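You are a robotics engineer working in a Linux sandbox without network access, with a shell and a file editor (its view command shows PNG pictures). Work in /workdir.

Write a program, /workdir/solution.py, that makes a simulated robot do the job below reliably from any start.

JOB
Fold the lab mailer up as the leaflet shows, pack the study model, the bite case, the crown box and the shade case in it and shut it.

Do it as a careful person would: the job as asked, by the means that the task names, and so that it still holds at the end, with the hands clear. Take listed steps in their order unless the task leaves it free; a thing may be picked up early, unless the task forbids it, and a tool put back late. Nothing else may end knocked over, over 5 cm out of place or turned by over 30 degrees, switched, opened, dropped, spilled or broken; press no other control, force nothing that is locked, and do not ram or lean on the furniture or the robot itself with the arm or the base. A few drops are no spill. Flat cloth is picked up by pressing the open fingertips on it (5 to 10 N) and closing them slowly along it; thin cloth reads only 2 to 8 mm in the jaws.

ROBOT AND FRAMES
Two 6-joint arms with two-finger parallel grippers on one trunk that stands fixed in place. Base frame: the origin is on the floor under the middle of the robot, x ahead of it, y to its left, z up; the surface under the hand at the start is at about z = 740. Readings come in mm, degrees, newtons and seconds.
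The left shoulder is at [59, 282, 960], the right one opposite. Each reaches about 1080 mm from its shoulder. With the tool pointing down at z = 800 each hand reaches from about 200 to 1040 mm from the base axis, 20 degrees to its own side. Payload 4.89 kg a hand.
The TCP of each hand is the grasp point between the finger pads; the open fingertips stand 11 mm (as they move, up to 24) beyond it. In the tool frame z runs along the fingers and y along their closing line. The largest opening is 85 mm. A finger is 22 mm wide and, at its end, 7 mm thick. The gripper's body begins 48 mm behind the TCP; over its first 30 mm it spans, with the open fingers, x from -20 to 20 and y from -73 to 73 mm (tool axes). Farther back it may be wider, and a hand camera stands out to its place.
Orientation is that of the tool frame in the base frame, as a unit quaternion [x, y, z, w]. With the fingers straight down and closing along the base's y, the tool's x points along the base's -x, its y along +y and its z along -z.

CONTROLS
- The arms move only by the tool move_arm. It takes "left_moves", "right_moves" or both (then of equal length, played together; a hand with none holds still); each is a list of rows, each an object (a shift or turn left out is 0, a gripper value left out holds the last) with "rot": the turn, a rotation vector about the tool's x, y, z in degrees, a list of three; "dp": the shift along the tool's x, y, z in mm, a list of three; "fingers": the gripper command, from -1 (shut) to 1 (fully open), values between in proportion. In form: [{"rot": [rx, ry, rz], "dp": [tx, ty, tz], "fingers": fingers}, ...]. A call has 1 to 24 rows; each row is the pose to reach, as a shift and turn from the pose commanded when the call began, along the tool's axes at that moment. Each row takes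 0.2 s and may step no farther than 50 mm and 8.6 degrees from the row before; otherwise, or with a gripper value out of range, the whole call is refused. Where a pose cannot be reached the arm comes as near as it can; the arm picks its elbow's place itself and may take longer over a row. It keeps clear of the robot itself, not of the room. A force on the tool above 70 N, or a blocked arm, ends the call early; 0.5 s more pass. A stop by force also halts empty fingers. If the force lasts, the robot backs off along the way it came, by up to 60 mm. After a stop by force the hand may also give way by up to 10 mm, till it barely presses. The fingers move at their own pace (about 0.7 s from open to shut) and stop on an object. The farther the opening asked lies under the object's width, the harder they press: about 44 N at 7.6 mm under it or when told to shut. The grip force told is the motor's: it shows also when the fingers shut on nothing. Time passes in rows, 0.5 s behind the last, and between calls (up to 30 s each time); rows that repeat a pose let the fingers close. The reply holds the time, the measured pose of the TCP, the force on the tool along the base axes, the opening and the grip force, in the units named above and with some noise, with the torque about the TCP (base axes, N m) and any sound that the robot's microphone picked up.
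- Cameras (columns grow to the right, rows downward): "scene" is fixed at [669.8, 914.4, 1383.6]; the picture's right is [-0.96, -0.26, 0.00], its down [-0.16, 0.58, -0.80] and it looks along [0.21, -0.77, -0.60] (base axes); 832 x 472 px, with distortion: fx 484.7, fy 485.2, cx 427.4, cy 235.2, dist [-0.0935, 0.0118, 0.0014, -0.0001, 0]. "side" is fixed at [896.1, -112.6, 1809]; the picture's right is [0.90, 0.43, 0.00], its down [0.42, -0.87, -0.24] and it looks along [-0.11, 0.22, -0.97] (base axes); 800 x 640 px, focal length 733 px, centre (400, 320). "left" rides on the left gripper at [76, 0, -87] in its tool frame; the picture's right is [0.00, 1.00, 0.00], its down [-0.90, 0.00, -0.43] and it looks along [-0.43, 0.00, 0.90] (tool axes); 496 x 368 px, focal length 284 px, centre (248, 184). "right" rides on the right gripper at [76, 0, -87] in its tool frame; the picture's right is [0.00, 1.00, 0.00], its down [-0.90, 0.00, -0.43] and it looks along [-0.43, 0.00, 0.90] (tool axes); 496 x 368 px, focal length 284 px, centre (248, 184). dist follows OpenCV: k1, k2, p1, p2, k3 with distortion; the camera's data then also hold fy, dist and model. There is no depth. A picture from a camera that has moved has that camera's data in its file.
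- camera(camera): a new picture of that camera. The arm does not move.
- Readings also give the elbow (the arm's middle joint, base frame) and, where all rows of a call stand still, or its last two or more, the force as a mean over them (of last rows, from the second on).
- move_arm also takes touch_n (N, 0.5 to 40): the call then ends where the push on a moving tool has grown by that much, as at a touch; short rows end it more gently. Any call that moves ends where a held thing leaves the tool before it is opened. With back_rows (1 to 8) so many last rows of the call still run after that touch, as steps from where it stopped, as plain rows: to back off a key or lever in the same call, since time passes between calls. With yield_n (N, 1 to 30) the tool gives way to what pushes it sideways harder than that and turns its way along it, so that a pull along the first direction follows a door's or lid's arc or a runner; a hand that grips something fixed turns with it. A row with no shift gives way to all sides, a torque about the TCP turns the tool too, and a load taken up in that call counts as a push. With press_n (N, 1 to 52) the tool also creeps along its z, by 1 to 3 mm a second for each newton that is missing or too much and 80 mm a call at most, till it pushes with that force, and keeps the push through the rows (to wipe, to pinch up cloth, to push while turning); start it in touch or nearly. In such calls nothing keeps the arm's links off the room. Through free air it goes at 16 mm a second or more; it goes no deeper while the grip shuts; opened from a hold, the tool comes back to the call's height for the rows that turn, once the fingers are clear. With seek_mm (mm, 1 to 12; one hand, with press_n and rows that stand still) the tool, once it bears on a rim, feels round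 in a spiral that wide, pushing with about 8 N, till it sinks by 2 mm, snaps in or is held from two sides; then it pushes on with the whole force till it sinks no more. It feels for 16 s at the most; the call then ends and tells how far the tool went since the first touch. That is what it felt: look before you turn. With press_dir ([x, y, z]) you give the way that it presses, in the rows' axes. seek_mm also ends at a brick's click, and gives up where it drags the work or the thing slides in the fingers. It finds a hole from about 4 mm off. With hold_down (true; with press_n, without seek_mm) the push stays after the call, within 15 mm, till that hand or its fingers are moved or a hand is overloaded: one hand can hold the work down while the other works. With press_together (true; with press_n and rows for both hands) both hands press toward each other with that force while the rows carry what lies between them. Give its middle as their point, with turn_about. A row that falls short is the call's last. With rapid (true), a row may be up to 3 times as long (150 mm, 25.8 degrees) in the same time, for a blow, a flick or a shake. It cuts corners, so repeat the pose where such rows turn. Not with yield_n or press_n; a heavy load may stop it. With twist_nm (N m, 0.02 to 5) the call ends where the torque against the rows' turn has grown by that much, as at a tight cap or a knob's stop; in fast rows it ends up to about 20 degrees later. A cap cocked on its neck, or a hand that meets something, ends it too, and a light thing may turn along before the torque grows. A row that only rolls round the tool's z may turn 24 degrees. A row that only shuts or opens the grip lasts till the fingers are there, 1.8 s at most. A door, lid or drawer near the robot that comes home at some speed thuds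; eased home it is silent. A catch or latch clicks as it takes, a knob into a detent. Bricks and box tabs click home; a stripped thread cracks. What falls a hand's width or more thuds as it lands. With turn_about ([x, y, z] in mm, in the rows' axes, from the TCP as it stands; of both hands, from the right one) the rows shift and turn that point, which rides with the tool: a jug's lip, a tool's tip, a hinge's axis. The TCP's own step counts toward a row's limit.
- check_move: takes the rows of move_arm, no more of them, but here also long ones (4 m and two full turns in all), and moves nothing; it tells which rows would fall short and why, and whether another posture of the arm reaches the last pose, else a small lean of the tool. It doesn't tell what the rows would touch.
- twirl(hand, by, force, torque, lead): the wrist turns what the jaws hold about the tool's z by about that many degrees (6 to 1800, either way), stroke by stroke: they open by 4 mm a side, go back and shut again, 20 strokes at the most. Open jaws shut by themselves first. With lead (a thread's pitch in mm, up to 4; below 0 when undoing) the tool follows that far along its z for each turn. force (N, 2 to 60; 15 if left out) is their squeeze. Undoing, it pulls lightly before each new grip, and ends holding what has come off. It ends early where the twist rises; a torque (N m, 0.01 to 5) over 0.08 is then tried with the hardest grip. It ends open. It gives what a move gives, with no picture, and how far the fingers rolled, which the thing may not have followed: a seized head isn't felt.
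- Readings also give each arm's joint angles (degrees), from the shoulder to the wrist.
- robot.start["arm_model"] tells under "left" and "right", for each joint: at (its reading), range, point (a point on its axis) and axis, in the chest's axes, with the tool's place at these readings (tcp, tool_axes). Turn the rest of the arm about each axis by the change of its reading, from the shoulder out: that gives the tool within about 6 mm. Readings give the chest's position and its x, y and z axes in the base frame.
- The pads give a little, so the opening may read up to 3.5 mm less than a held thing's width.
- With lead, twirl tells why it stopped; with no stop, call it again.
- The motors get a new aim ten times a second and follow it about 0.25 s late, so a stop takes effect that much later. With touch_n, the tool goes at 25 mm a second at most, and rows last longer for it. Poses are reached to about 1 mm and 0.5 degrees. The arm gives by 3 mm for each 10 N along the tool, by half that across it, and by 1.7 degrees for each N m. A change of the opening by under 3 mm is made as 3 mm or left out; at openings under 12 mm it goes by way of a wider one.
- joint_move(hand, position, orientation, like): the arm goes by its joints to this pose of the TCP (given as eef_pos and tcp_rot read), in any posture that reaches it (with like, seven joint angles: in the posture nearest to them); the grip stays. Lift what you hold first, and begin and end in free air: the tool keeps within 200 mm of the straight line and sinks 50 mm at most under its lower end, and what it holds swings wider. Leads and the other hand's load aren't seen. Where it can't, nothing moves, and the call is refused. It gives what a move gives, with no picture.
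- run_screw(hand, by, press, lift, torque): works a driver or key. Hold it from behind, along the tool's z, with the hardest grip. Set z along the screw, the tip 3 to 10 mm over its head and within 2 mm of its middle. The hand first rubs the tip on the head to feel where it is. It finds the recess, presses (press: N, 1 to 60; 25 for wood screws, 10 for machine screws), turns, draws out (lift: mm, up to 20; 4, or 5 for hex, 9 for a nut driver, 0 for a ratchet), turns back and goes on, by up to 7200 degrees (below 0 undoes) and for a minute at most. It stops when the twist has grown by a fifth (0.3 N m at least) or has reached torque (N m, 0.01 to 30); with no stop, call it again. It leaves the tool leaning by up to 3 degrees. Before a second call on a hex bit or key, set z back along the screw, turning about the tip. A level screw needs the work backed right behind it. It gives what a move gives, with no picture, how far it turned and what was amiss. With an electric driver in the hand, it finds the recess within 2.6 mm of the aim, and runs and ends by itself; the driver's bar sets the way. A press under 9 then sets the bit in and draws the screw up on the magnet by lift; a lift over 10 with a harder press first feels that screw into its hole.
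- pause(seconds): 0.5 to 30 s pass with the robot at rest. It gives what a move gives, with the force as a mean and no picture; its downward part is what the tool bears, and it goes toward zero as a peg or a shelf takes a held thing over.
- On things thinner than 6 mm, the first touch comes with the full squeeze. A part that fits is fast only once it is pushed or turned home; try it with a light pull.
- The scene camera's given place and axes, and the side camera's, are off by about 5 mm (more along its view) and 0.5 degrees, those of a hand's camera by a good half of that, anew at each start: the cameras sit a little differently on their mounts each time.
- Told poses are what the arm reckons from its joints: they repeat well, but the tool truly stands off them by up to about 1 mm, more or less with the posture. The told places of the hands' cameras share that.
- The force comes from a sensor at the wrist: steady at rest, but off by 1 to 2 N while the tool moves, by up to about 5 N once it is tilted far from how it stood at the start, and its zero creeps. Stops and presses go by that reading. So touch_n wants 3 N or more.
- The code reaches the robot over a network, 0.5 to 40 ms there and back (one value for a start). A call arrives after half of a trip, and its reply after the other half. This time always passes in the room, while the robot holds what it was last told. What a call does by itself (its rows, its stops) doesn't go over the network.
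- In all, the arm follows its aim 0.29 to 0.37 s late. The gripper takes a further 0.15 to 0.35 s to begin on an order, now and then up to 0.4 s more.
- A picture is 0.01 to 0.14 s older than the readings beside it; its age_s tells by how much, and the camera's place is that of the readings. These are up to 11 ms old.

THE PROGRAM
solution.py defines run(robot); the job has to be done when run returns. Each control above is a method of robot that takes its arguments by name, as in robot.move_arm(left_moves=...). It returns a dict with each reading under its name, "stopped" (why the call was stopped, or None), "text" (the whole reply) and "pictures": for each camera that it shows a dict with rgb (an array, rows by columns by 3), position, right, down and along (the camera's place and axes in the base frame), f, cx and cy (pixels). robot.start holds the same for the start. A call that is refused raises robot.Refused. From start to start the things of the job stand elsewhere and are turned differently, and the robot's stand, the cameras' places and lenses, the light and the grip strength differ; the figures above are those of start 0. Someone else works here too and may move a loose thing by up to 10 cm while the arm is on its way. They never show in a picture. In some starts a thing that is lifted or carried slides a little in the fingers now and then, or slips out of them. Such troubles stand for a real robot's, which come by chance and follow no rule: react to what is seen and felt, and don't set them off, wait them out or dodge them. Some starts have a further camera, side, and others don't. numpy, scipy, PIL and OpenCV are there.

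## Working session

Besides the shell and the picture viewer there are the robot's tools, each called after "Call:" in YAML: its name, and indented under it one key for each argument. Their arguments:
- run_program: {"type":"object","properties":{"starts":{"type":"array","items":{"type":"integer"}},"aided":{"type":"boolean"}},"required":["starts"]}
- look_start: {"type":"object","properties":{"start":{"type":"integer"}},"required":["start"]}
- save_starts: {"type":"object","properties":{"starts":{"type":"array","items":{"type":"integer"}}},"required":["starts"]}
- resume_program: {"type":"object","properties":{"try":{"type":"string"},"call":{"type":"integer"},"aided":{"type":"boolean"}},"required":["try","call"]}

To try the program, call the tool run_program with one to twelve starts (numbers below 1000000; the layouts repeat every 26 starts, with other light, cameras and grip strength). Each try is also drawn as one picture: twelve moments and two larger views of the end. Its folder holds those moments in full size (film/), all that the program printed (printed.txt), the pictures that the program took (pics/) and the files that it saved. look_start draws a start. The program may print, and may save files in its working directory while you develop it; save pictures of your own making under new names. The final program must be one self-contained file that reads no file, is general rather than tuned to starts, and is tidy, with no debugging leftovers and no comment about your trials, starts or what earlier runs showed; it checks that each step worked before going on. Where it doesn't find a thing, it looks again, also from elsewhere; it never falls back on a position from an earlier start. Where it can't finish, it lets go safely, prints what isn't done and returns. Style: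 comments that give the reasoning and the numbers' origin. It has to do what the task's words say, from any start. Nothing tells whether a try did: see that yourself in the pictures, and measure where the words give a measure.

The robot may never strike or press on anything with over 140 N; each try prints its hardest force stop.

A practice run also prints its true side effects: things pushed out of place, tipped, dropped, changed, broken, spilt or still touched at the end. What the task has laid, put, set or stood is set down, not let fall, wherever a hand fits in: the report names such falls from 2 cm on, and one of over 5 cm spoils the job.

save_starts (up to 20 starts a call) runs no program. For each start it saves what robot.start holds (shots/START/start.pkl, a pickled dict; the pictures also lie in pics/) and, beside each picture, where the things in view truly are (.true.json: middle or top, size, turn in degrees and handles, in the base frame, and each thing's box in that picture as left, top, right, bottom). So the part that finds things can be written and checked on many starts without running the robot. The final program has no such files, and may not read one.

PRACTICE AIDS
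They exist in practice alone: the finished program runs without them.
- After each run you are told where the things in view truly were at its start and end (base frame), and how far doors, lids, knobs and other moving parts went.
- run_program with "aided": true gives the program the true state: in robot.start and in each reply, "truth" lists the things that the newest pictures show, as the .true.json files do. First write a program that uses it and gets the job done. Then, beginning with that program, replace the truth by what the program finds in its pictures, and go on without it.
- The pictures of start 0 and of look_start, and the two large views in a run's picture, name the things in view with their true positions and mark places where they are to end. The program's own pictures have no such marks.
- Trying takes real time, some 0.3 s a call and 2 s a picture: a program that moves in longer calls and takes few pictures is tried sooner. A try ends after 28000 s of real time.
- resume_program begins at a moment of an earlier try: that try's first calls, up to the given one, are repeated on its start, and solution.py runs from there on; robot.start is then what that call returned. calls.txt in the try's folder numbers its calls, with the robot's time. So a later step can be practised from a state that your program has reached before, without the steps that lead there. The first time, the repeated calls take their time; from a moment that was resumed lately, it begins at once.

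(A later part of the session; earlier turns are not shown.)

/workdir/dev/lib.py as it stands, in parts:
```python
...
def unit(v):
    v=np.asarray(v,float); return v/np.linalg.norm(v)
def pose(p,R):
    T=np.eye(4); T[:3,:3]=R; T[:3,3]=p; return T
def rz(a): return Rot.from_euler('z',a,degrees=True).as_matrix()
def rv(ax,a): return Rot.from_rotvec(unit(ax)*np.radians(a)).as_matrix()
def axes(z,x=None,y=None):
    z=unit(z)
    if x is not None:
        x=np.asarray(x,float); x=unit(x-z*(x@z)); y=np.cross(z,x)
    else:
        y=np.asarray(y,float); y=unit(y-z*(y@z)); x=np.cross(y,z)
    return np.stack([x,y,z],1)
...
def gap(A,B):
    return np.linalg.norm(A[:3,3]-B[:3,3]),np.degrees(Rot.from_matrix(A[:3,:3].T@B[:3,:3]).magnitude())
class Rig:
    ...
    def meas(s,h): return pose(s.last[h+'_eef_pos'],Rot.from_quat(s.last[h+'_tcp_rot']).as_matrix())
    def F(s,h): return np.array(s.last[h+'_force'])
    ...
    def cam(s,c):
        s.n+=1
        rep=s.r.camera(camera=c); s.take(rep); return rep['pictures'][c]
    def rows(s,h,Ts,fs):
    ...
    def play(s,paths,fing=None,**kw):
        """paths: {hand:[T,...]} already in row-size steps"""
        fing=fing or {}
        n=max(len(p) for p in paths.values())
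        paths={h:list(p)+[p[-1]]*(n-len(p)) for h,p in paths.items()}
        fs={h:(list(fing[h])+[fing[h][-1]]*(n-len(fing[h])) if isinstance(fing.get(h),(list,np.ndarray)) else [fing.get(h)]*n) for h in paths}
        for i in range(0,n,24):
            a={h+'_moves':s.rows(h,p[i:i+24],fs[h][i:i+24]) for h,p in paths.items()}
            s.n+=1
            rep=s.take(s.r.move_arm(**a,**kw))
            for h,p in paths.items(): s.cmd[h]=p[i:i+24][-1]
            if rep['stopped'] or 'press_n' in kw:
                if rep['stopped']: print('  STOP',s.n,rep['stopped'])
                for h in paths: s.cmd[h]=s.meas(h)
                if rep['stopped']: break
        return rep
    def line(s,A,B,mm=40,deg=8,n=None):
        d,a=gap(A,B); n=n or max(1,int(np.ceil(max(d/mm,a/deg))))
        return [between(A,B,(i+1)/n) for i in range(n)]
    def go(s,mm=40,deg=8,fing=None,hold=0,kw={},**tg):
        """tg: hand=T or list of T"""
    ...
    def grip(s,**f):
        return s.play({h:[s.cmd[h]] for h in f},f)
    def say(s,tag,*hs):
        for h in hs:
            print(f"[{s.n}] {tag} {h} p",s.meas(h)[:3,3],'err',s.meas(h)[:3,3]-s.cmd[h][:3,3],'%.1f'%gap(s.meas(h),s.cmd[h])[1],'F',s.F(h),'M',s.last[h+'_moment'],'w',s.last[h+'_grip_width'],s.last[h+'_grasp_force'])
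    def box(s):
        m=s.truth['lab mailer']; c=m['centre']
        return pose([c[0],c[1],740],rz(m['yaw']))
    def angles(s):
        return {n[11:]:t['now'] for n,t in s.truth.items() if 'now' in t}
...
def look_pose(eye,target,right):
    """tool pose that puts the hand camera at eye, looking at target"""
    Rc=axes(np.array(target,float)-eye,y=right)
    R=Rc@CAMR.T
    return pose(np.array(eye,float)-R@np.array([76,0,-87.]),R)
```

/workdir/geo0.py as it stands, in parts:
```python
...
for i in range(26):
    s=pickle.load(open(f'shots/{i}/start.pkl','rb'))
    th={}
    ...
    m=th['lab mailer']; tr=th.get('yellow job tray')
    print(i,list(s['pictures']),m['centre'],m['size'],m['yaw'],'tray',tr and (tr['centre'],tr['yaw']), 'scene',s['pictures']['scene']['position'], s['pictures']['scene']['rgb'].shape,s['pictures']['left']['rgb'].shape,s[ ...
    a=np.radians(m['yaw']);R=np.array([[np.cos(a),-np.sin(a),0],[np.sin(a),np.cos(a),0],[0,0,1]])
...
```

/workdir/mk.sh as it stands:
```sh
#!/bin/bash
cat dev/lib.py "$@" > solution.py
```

View /workdir/v/a.png

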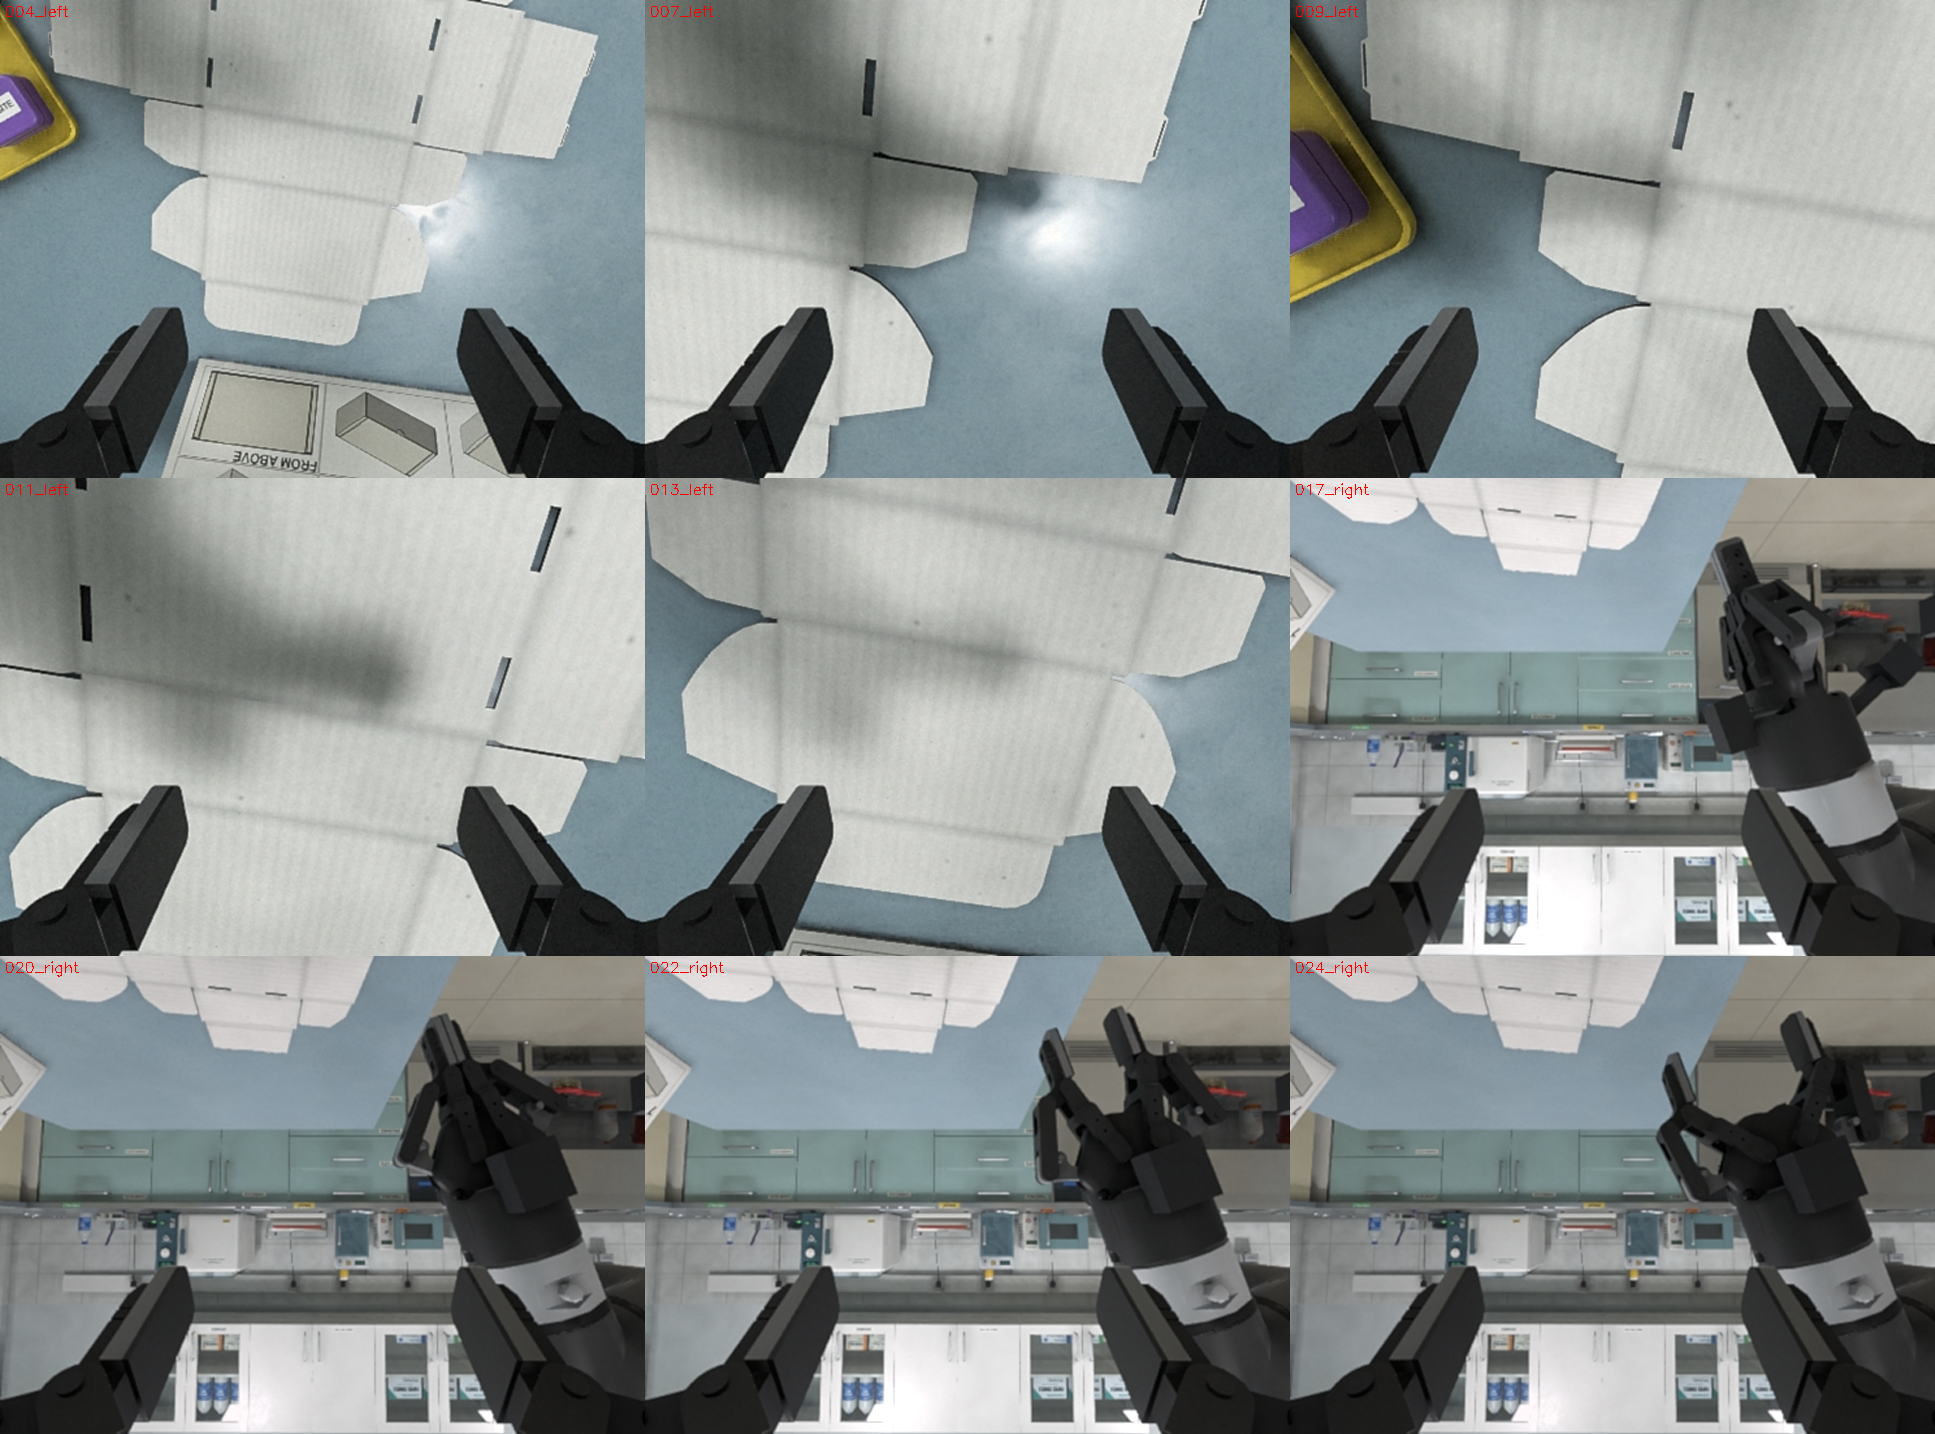

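View /workdir/v/b.png

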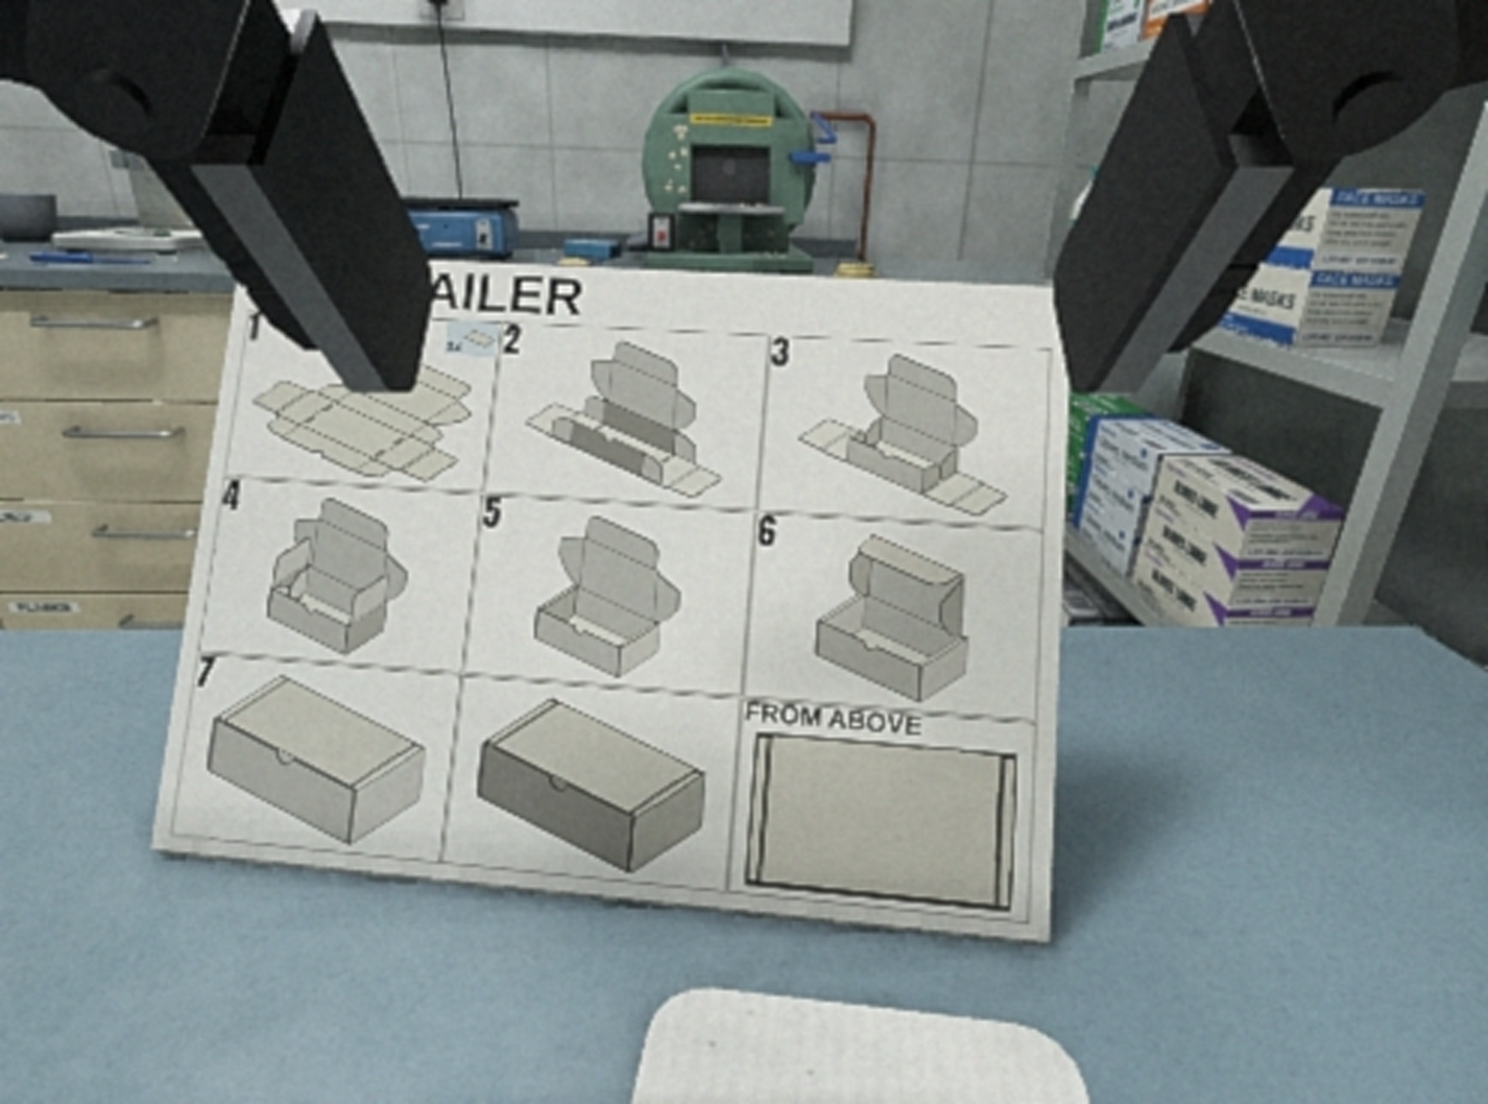

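```bash
cd /workdir; cat > dev/kin.py <<'E'
import sys; sys.path.insert(0,'/workdir/dev')
from lib import *
S=pickle.load(open('/workdir/shots/0/start.pkl','rb'))
class Arm:
    def __init__(s,h,st=S):
        m=st['arm_model'][h]; k=[0,1,3,4,5,6]
        s.at=np.array(m['at'])[k]; s.ax=np.array([unit(m['axis'][i]) for i in k]); s.pt=np.array(m['point'])[k]+np.array(st['chest position'])
        s.rng=np.array(m['range'])[k]; s.T0=pose(np.array(m['tcp'])+st['chest position'],Rot.from_matrix(np.array(m['tool_axes']).T).as_matrix())
    def fk(s,q):
        R=np.eye(3); t=np.zeros(3); axs=[];pts=[]
        Rs=Rot.from_rotvec(s.ax*np.radians(q-s.at)[:,None]).as_matrix()
        for i in range(6):
            axs.append(R@s.ax[i]); pts.append(R@s.pt[i]+t)
            t=t+R@(s.pt[i]-Rs[i]@s.pt[i]); R=R@Rs[i]
        return pose(t,R)@s.T0,np.array(axs),np.array(pts)
    def ik(s,T,q=None,it=60):
        q=np.array(s.at if q is None else q,float)
        for i in range(it):
            C,a,p=s.fk(q)
            e=np.r_[(T[:3,3]-C[:3,3])/300,Rot.from_matrix(T[:3,:3]@C[:3,:3].T).as_rotvec()]
            if np.abs(e).max()<3e-4: break
            J=np.vstack([np.cross(a,C[:3,3]-p).T/300,a.T])
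            d=np.linalg.solve(J.T@J+1e-3*np.eye(6),J.T@e); d*=min(1,0.3/np.abs(d).max())
            q=np.clip(q+np.degrees(d),s.rng[:,0],s.rng[:,1])
        return q,gap(s.fk(q)[0],T)
ARM={h:Arm(h) for h in('left','right')}
if __name__=='__main__':
    print(ARM['left'].fk(np.array([3.8, 38.5, 72.6, 152.4, 88.8, 1.2]))[0], Rot.from_quat([0.026, 0.935, -0.026, 0.352]).as_matrix())
    for y in (0,100,200,300,400):
        for x in (600,700,800,900):
            o=[]
            for tilt in(0,20,40,60):
                z=rv([1,0,0],tilt)@[0,0,-1]
                q,g=ARM['right'].ik(pose([x,y,760],axes(z,x=[-1,0,0])))
                o.append('%3.0f'%q[2] if g[0]<1 else '  -')
            print(x,y,o)
E
python3 dev/kin.py
cat > dev/ortho.py <<'E'
import sys; sys.path.insert(0,'/workdir/dev')
from lib import *
import json
def project(c,P):
    d=np.asarray(P,float)-c['position']; z=d@c['along']; x=d@c['right']/z; y=d@c['down']/z
    if 'dist' in c:
        k1,k2,p1,p2,k3=c['dist']; r=np.minimum(x*x+y*y,3); k=1+k1*r+k2*r*r+k3*r**3
        x,y=x*k+2*p1*x*y+p2*(r+2*x*x),y*k+p1*(r+2*y*y)+2*p2*x*y
    return np.stack([c['f']*x+c['cx'],c.get('fy',c['f'])*y+c['cy']],-1)
def load(png):
    c={k:(np.array(v) if isinstance(v,list) else v) for k,v in json.load(open(png[:-4]+'.json')).items()}
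    c['rgb']=cv2.imread(png)[:,:,::-1].copy(); return c
def ortho(c,B,xr,yr,z,res):
    X,Y=np.meshgrid(np.arange(xr[0],xr[1],res),np.arange(yr[1],yr[0],-res))
    P=np.stack([X,Y,0*X+z],-1)@B[:3,:3].T+B[:3,3]
    uv=project(c,P).astype('f4')-0.5
    return cv2.remap(c['rgb'],uv[...,0],uv[...,1],cv2.INTER_CUBIC)
if __name__=='__main__':
    ims=[]
    for i in range(26):
        s=pickle.load(open(f'shots/{i}/start.pkl','rb'))
        B=pose([0,0,740],rz(-90))
        im=ortho(s['pictures']['side'],B,(-700,500),(450,1350),0,3).copy()
        for x in range(500,1400,100): cv2.line(im,(0,int((1350-x)/3)),(8,int((1350-x)/3)),(255,0,0),1)
        cv2.line(im,(0,250),(400,250),(255,0,0),1);cv2.line(im,(233,0),(233,300),(255,0,0),1)
        cv2.putText(im,str(i),(10,20),0,0.7,(255,0,0),2)
        ims.append(im[:,:,::-1])
    ims+=[ims[0]*0]*4
    cv2.imwrite('v/a.png',np.vstack([np.hstack(ims[k:k+5]) for k in range(0,30,5)]))
E
python3 dev/ortho.py
```

```text
[[  -0.8    0.1    0.7  913.9]
 [   0.     1.    -0.1  224. ]
 [  -0.7   -0.    -0.8 1035.8]
 [   0.     0.     0.     1. ]] [[-0.8  0.1  0.7]
 [ 0.   1.  -0.1]
 [-0.7 -0.  -0.8]]
600 0 [' 91', '100', '107', '109']
700 0 [' 73', ' 83', ' 89', ' 91']
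800 0 [' 50', ' 61', ' 68', ' 71']
900 0 ['  -', ' 26', ' 38', ' 42']
600 100 [' 77', ' 89', ' 97', ' 98']
700 100 [' 58', ' 71', ' 79', ' 82']
800 100 [' 26', ' 47', ' 57', ' 60']
900 100 ['  -', '  -', ' 16', ' 24']
600 200 [' 59', ' 74', ' 84', ' 85']
700 200 [' 34', ' 54', ' 65', ' 68']
800 200 ['  -', ' 19', ' 39', ' 43']
900 200 ['  -', '  -', '  -', '  -']
600 300 [' 29', ' 54', ' 67', ' 69']
700 300 ['  -', ' 26', ' 45', ' 48']
800 300 ['  -', '  -', '  -', '  -']
900 300 ['  -', '  -', '  -', '  -']
600 400 ['  -', ' 18', ' 43', ' 46']
700 400 ['  -', '  -', '  -', '  -']
800 400 ['  -', '  -', '  -', '  -']
900 400 ['  -', '  -', '  -', '  -']
```

View /workdir/v/a.png

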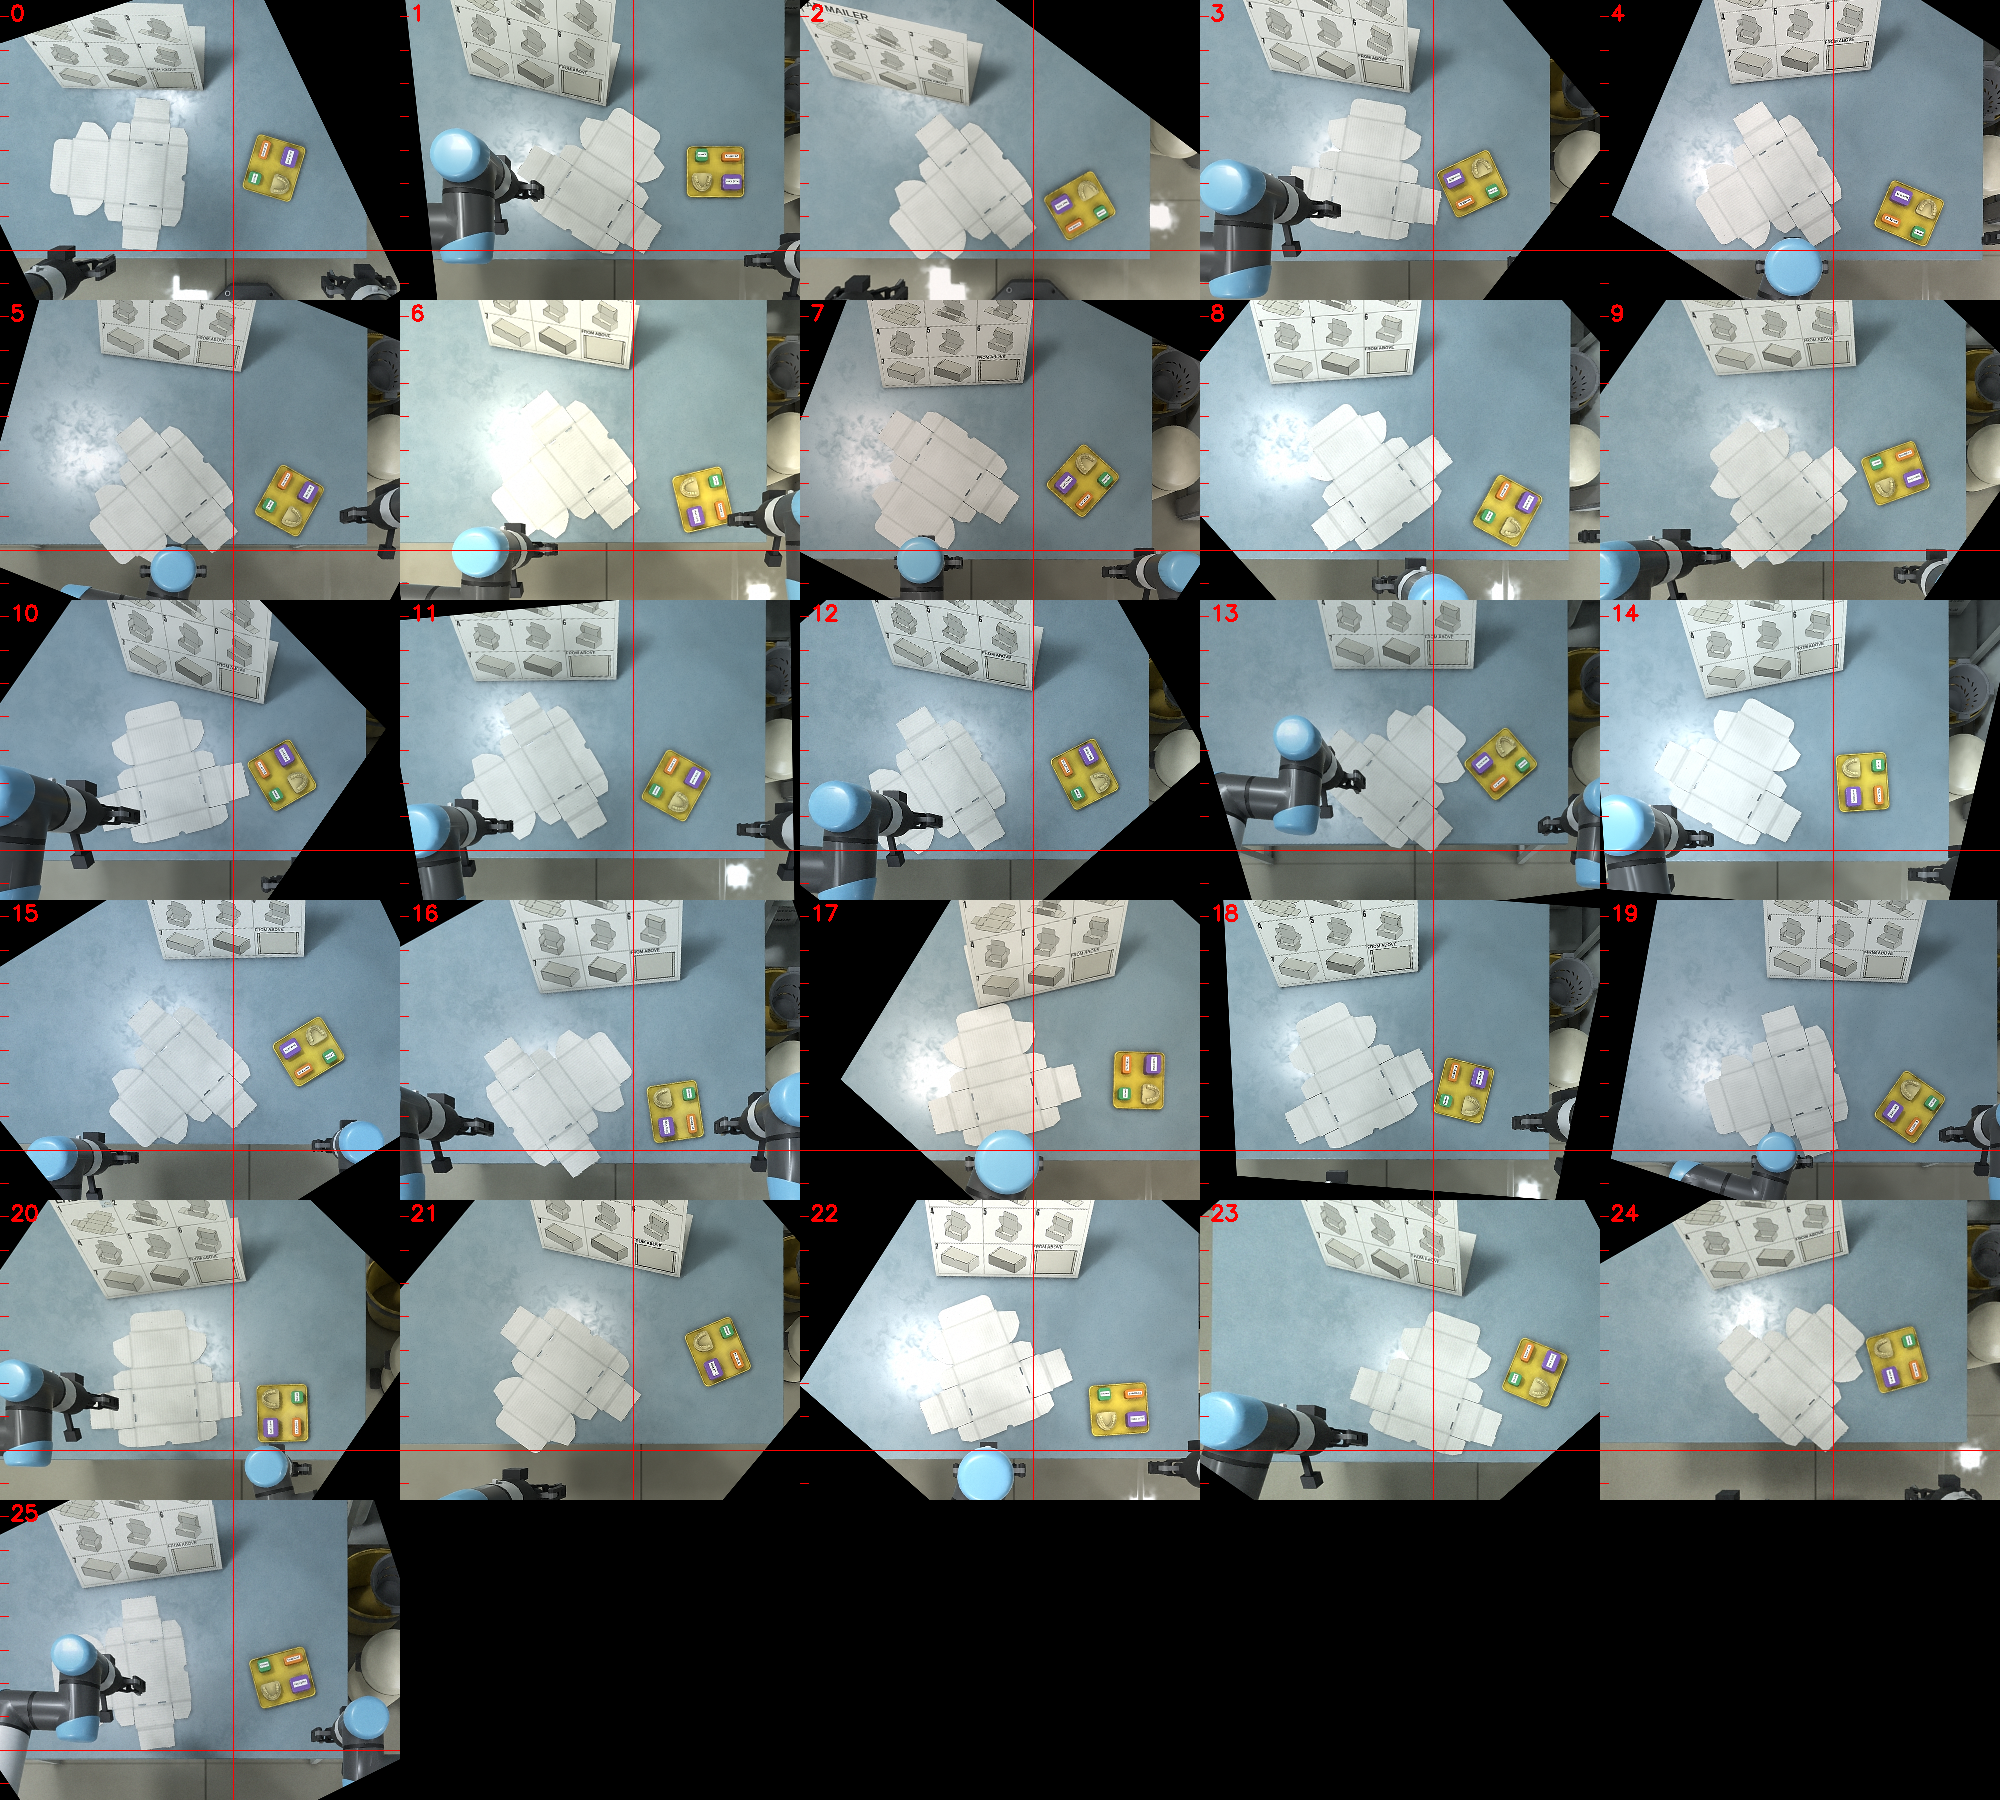

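```bash
cd /workdir; python3 - <<'E'
s=open('dev/lib.py').read()
s=s.replace("""            if rep['stopped'] or 'press_n' in kw:""","""            for h in paths:
                d,a=gap(s.cmd[h],s.meas(h))
                if (d>8 or a>3) and not rep['stopped'] and 'press_n' not in kw:
                    print('  SHORT',s.n,h,'%.1f mm %.1f deg'%(d,a),[l for l in rep['text'].split('\\n') if ':' not in l[:20]]); s.cmd[h]=s.meas(h)
            if rep['stopped'] or 'press_n' in kw:""")
s+='''
def tip(p,R,off=(0,0,24)):
    """tool pose that puts the tool point off at p"""
    return pose(np.array(p,float)-R@np.array(off,float),R)
def shift(T,d):
    T=T.copy(); T[:3,3]+=d; return T
def extra(rep):
    return [l for l in rep['text'].split('\\n') if not l.startswith(('left_','right_','chest','time','left joints','right joints'))]
'''
open('dev/lib.py','w').write(s)
E
cat > dev/e2.py <<'E'
def run(robot):
    g=Rig(robot)
    B=g.box(); print(B[:3,3])
    def W(x,y,z): return (B@[x,y,z,1])[:3]
    def D(x,y,z): return B[:3,:3]@[x,y,z]
    # left: closed tip, vertical, in front of the front wall
    RL=axes([0,0,-1],x=D(-1,0,0))
    RR=axes(D(-0.5,-0.3,-1),x=D(1,0,0))
    g.go(left=tip(W(-50,-135,30),RL),right=tip(W(60,35,30),RR),fing={'left':-1,'right':-1})
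    g.say('pre','left','right')
    r=g.go(left=tip(W(-50,-135,-5),RL),mm=2,kw=dict(touch_n=4)); g.say('table','left'); print(extra(r))
    r=g.play({'left':[g.cmd['left']]*3}); g.say('table still','left')
    zt=g.meas('left')[2,3]
    g.go(left=shift(g.cmd['left'],[0,0,1.5]),hold=2); g.say('table+1.5','left')
    r=g.go(right=tip(W(60,35,5),RR)); 
    r=g.play({'right':[g.cmd['right']]*10},press_n=20,hold_down=True,press_dir=(RR.T@[0,0,-1]).tolist()); g.say('hold','right'); print(extra(r))
    g.cam('side'); print(g.angles())
    for i in range(16):
        g.go(left=shift(g.cmd['left'],D(0,1,0))); 
        if i>6: g.say('in %d'%i,'left')
        if g.F('left')@D(0,-1,0)>5: break
    P0=g.cmd['left']
    for a in range(3,40,3):
        g.go(left=shift(P0,D(0,61*(1-np.cos(np.radians(a))),61*np.sin(np.radians(a)))))
        g.say('a %d'%a,'left'); print(g.angles().get('front wall'),g.truth['lab mailer'])
    g.cam('side'); g.cam('scene'); print(g.angles())
E
./mk.sh dev/e2.py
```

```text
(no output)
```

Call:
run_program:
  starts: [23]
  aided: true

```text
start 23: the program ran to its end; ended at 42 s after 38 calls; force stops 0; side effects: lab mailer is still touched; picture: runs/004_start23/film.png
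truly, at the start (base frame, mm): lab mailer middle [737.0, 18.0, 741.0], turned -109.0 degrees; study model middle [789.0, -324.0, 759.0], turned -22.0 degrees; lab mailer inside top [741.0, 17.0, 743.0], turned -109.0 degrees; bite case middle [868.0, -357.0, 758.0], turned -22.0 degrees; crown box middle [816.0, -250.0, 756.0], turned -22.0 degrees; shade case middle [896.0, -287.0, 755.0], turned -22.0 degrees; lab mailer front wall middle [655.0, 46.0, 741.0], turned to 0.0 degrees (shut 90.0, open 0.0); lab mailer left front ear middle [695.0, 159.0, 741.0], turned to -0.0 degrees (shut 90.0, open 0.0); lab mailer right front ear middle [618.0, -68.0, 741.0], turned to -0.0 degrees (shut 90.0, open 0.0); lab mailer left outer wall middle [779.0, 140.0, 741.0], turned to -0.0 degrees (shut 90.0, open 0.0); lab mailer right inner wall middle [675.0, -168.0, 741.0], turned to 0.0 degrees (shut 90.0, open 0.0); lab mailer left wall top middle [789.0, 172.0, 741.0], turned to 0.0 degrees (shut 90.0, open 0.0); lab mailer left inner wall middle [800.0, 204.0, 741.0], turned to 0.0 degrees (shut 90.0, open 0.0); lab mailer right outer wall middle [696.0, -104.0, 741.0], turned to -0.0 degrees (shut 90.0, open 0.0); lab mailer right wall top middle [685.0, -136.0, 741.0], turned to 0.0 degrees (shut 90.0, open 0.0); lab mailer back wall middle [820.0, -10.0, 741.0], turned to -0.0 degrees (shut 90.0, open 0.0)
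truly, at the end (base frame, mm): lab mailer middle [738.0, 18.0, 741.0], turned -109.0 degrees; study model middle [789.0, -324.0, 759.0], turned -22.0 degrees; lab mailer inside top [742.0, 17.0, 743.0], turned -109.0 degrees; bite case middle [868.0, -357.0, 758.0], turned -22.0 degrees; crown box middle [816.0, -250.0, 756.0], turned -22.0 degrees; shade case middle [896.0, -287.0, 755.0], turned -22.0 degrees; lab mailer right back ear middle [781.0, -123.0, 742.0], turned to 0.0 degrees (shut 90.0, open 0.0); lab mailer right outer wall middle [697.0, -104.0, 741.0], turned to 0.0 degrees (shut 90.0, open 0.0); lab mailer front wall middle [655.0, 46.0, 742.0], turned to -0.0 degrees (shut 90.0, open 0.0); lab mailer back wall middle [820.0, -10.0, 741.0], turned to 0.0 degrees (shut 90.0, open 0.0); lab mailer left front ear middle [695.0, 159.0, 742.0], turned to -0.0 degrees (shut 90.0, open 0.0); lab mailer right wall top middle [686.0, -136.0, 742.0], turned to -0.0 degrees (shut 90.0, open 0.0); lab mailer right inner wall middle [675.0, -168.0, 742.0], turned to -0.0 degrees (shut 90.0, open 0.0); lab mailer right front ear middle [618.0, -68.0, 742.0], turned to 0.0 degrees (shut 90.0, open 0.0); lab mailer right lid wing middle [867.0, -141.0, 741.0], turned to 0.0 degrees (shut 90.0, open 0.0); lab mailer left outer wall middle [779.0, 140.0, 742.0], turned to -0.0 degrees (shut 90.0, open 0.0)
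truly, parts that move: lab mailer front wall turns from 90 (shut) to 0 (open) degrees: 0 at the start, 0 to 0 on the way, -0 at the end; lab mailer left front ear turns from 90 (shut) to 0 (open) degrees: -0 at the start, -0 to -0 on the way, -0 at the end; lab mailer right front ear turns from 90 (shut) to 0 (open) degrees: -0 at the start, -0 to -0 on the way, 0 at the end; lab mailer left outer wall turns from 90 (shut) to 0 (open) degrees: -0 at the start, -0 to -0 on the way, -0 at the end; lab mailer right inner wall turns from 90 (shut) to 0 (open) degrees: 0 at the start, 0 to 0 on the way, -0 at the end; lab mailer left wall top turns from 90 (shut) to 0 (open) degrees: 0 at the start, 0 to 0 on the way, 0 at the end; lab mailer left inner wall turns from 90 (shut) to 0 (open) degrees: 0 at the start, 0 to 0 on the way, 0 at the end; lab mailer right outer wall turns from 90 (shut) to 0 (open) degrees: -0 at the start, -0 to -0 on the way, 0 at the end
.7
-0.0 {'name': 'lab mailer', 'centre': [738.0, 18.0, 741.0], 'size': [196.0, 113.0, 3.0], 'yaw': -109.0, 'tilt': 0, 'foot_top_z': [740.0, 743.0]}
[29] a 18 left p [643.6 103.1 784.8] err [0.4 0.5 0.6] 0.5 F [ 0.2 -0.6  0.1] M [0.08, 0.02, 0.0] w 0.0 21.0
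-0.0 {'name': 'lab mailer', 'centre': [738.0, 18.0, 741.0], 'size': [196.0, 113.0, 3.0], 'yaw': -109.0, 'tilt': 0, 'foot_top_z': [740.0, 743.0]}
[30] a 21 left p [643.8 102.3 787.3] err [-0.4  0.   0.1] 0.5 F [-0.2 -0.1  0. ] M [0.03, -0.03, 0.01] w 0.0 21.0
-0.0 {'name': 'lab mailer', 'centre': [738.0, 18.0, 741.0], 'size': [196.0, 113.0, 3.0], 'yaw': -109.0, 'tilt': 0, 'foot_top_z': [740.0, 743.0]}
[31] a 24 left p [644.6 101.9 790.5] err [-0.7  0.   0.4] 0.5 F [ 0.1  0.1 -0.3] M [-0.03, 0.01, -0.02] w 0.0 20.7
-0.0 {'name': 'lab mailer', 'centre': [738.0, 18.0, 741.0], 'size': [196.0, 113.0, 3.0], 'yaw': -109.0, 'tilt': 0, 'foot_top_z': [740.0, 743.0]}
[32] a 27 left p [646.8 101.6 793.4] err [0.2 0.2 0.4] 0.5 F [ 0.1 -0.2 -0.3] M [0.03, 0.0, -0.02] w 0.0 20.5
-0.0 {'name': 'lab mailer', 'centre': [738.0, 18.0, 741.0], 'size': [196.0, 113.0, 3.0], 'yaw': -109.0, 'tilt': 0, 'foot_top_z': [740.0, 743.0]}
[33] a 30 left p [647.6 101.2 795.7] err [-0.5  0.3 -0.1] 0.5 F [ 0.1 -0.1 -0.7] M [-0.01, 0.02, -0.02] w 0.0 20.9
-0.0 {'name': 'lab mailer', 'centre': [738.0, 18.0, 741.0], 'size': [196.0, 113.0, 3.0], 'yaw': -109.0, 'tilt': 0, 'foot_top_z': [740.0, 743.0]}
[34] a 33 left p [649.9 101.3 798.3] err [ 0.3  0.9 -0.2] 0.5 F [-0.2 -0.2 -0.3] M [0.03, -0.04, 0.0] w 0.0 20.5
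-0.0 {'name': 'lab mailer', 'centre': [738.0, 18.0, 741.0], 'size': [196.0, 113.0, 3.0], 'yaw': -109.0, 'tilt': 0, 'foot_top_z': [740.0, 743.0]}
[35] a 36 left p [652.1 100.1 801.2] err [0.8 0.3 0. ] 0.5 F [ 0.1 -0.2  0.1] M [0.03, 0.0, 0.01] w 0.0 21.4
-0.0 {'name': 'lab mailer', 'centre': [738.0, 18.0, 741.0], 'size': [196.0, 113.0, 3.0], 'yaw': -109.0, 'tilt': 0, 'foot_top_z': [740.0, 743.0]}
[36] a 39 left p [653.3  99.8 803.3] err [ 0.1  0.6 -0.4] 0.5 F [-0.3 -0.3 -0.1] M [0.04, -0.06, -0.01] w 0.0 20.7
-0.0 {'name': 'lab mailer', 'centre': [738.0, 18.0, 741.0], 'size': [196.0, 113.0, 3.0], 'yaw': -109.0, 'tilt': 0, 'foot_top_z': [740.0, 743.0]}
{'front wall': -0.0, 'left front ear': -0.0, 'right front ear': 0.0, 'left outer wall': -0.0, 'right inner wall': -0.0, 'left wall top': 0.0, 'left inner wall': 0.0, 'right outer wall': 0.0, 'right wall top': -0.0, 'back wall': 0.0, 'right back ear': 0.0, 'right lid wing': 0.0, 'lid': -0.0}
```

```bash
cd /workdir; grep -v "'name'" runs/004_start23/printed.txt | head -30
```

```text
[737.  18. 740.]
[1] pre left p [625.2 109.2 793.9] err [-0.4 -0.  -0.1] 0.3 F [-0.2 -0.3  0.5] M [0.05, -0.02, 0.03] w 0.0 20.8
[1] pre right p [753.5 -62.1 790.6] err [ 0.4 -0.1 -0.1] 0.2 F [-0.8  1.4  0.7] M [-0.23, -0.11, -0.02] w 0.0 21.4
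  STOP 2 stopped in row 18 (left hand): the force on the tool changed by as much as was asked; the commanded pose now lies on the row's line, as far along as the tool got
[2] table left p [625.2 108.8 763.8] err [0. 0. 0.] 0.0 F [-0.3 -0.3  1.1] M [0.05, -0.05, 0.0] w 0.0 20.8
["stopped in row 18 (left hand): the force on the tool changed by as much as was asked; the commanded pose now lies on the row's line, as far along as the tool got"]
[3] table still left p [625.2 108.8 763.8] err [0. 0. 0.] 0.0 F [-0.1 -0.1  0.6] M [0.04, -0.03, 0.0] w 0.0 20.9
[4] table+1.5 left p [625.1 108.8 764.9] err [-0.1  0.  -0.4] 0.0 F [ 0.1 -0.1  0.2] M [0.04, 0.0, 0.0] w 0.0 20.9
[6] hold right p [753.9 -62.1 768.3] err [0. 0. 0.] 0.0 F [-6.6  0.8 21.5] M [-0.26, 0.12, 0.01] w 0.0 20.6
[]
{'front wall': 0.0, 'left front ear': 0.0, 'right front ear': 0.0, 'left outer wall': -0.0, 'right inner wall': -0.0, 'left wall top': 0.0, 'left inner wall': 0.0, 'right outer wall': 0.0, 'right wall top': -0.0, 'back wall': 0.0, 'right back ear': 0.0, 'right lid wing': 0.0, 'lid': -0.0}
[15] in 7 left p [632.8 106.6 765.6] err [0.  0.4 0.3] 0.5 F [-0.2  0.   0. ] M [0.0, -0.05, 0.02] w 0.0 20.6
[16] in 8 left p [633.7 106.4 766.2] err [-0.   0.5  0.9] 0.5 F [0.1 0.  0.1] M [0.0, 0.01, 0.0] w 0.0 20.5
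[17] in 9 left p [634.7 106.2 765.3] err [0.  0.7 0. ] 0.5 F [-0.3  0.   0.4] M [0.0, -0.05, 0.01] w 0.0 20.7
[18] in 10 left p [635.  105.3 765.5] err [-0.6  0.1  0.2] 0.5 F [-0.3  0.1  0.4] M [-0.02, -0.05, 0.0] w 0.0 21.0
[19] in 11 left p [636.8 104.8 765.4] err [ 0.3 -0.1  0.1] 0.5 F [-0.4 -0.1  0.2] M [0.02, 0.01, 0.0] w 0.0 20.1
[20] in 12 left p [637.7 104.6 766.4] err [0.2 0.  1.1] 0.5 F [-0.7 -0.3  1.5] M [0.08, 0.03, -0.01] w 0.0 20.8
[21] in 13 left p [638.4 104.6 766.5] err [-0.   0.4  1.2] 0.5 F [-1.5  0.   2.4] M [0.06, 0.01, -0.02] w 0.0 20.5
[22] in 14 left p [639.  104.2 766.8] err [-0.4  0.3  1.5] 0.5 F [-1.7  0.3  2. ] M [0.03, -0.03, -0.01] w 0.0 20.6
[23] in 15 left p [639.8 104.2 766.5] err [-0.5  0.6  1.2] 0.5 F [-1.6 -0.1  2.1] M [0.06, 0.0, -0.01] w 0.0 20.2
[24] a 3 left p [640.7 103.9 768.6] err [0.3 0.3 0.1] 0.5 F [ 0.  -0.1 -0.1] M [0.04, -0.03, 0.0] w 0.0 20.2
[25] a 6 left p [640.3 104.1 772.1] err [-0.3  0.6  0.4] 0.5 F [-0.1  0.1 -0.2] M [-0.01, -0.04, -0.02] w 0.0 20.8
[26] a 9 left p [641.1 103.7 775.3] err [0.1 0.4 0.5] 0.5 F [-0.3 -0.3 -0.2] M [0.04, -0.06, -0.01] w 0.0 20.9
[27] a 12 left p [642.1 103.5 778.2] err [0.5 0.3 0.2] 0.5 F [-0.1  0.1  0. ] M [0.01, -0.02, 0.0] w 0.0 20.7
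[28] a 15 left p [642.3 103.2 781.1] err [0.  0.3 0. ] 0.5 F [ 0.1 -0.2 -0.2] M [0.01, 0.02, 0.0] w 0.0 20.7
[29] a 18 left p [643.6 103.1 784.8] err [0.4 0.5 0.6] 0.5 F [ 0.2 -0.6  0.1] M [0.08, 0.02, 0.0] w 0.0 21.0
[30] a 21 left p [643.8 102.3 787.3] err [-0.4  0.   0.1] 0.5 F [-0.2 -0.1  0. ] M [0.03, -0.03, 0.01] w 0.0 21.0
[31] a 24 left p [644.6 101.9 790.5] err [-0.7  0.   0.4] 0.5 F [ 0.1  0.1 -0.3] M [-0.03, 0.01, -0.02] w 0.0 20.7
[32] a 27 left p [646.8 101.6 793.4] err [0.2 0.2 0.4] 0.5 F [ 0.1 -0.2 -0.3] M [0.03, 0.0, -0.02] w 0.0 20.5
[33] a 30 left p [647.6 101.2 795.7] err [-0.5  0.3 -0.1] 0.5 F [ 0.1 -0.1 -0.7] M [-0.01, 0.02, -0.02] w 0.0 20.9
```

```bash
cd /workdir; cat > dev/e3.py <<'E'
def run(robot):
    g=Rig(robot)
    p=np.array([660,330,740.])
    R0=axes([0,0,-1],x=[-1,0,0])
    g.go(left=tip(p+[0,0,30],R0),fing={'left':-1})
    for ax,angs in (([1,0,0],[0,-8,-16,-24,-32,-45,-55]),([0,1,0],[-8,-16,-24,-32,-45,-60])):
        for a in angs:
            R=rv(ax,a)@R0
            T=tip(p+[0,0,14],R)
            g.go(left=T)
            g.go(left=shift(T,[0,0,-20]),mm=1.5,kw=dict(touch_n=5))
            g.play({'left':[g.cmd['left']]*3})
            M=g.meas('left'); 
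            print(ax,a,'h=%.2f'%((M@[0,0,24,1])[2]-740),g.F('left'),g.last['left_moment'])
            g.go(left=T)
    g.go(left=tip([700,150,900],R0),fing={'left':0})
    g.go(right=look_pose([700,20,915],[700,150,915],[1,0,0])); g.say('r','right'); g.cam('right')
    g.go(left=tip([700,110,900],rz(90)@R0),fing={'left':-0.5}); g.cam('right')
    g.grip(left=-1); g.cam('right')
E
./mk.sh dev/e3.py
```

```text
(no output)
```

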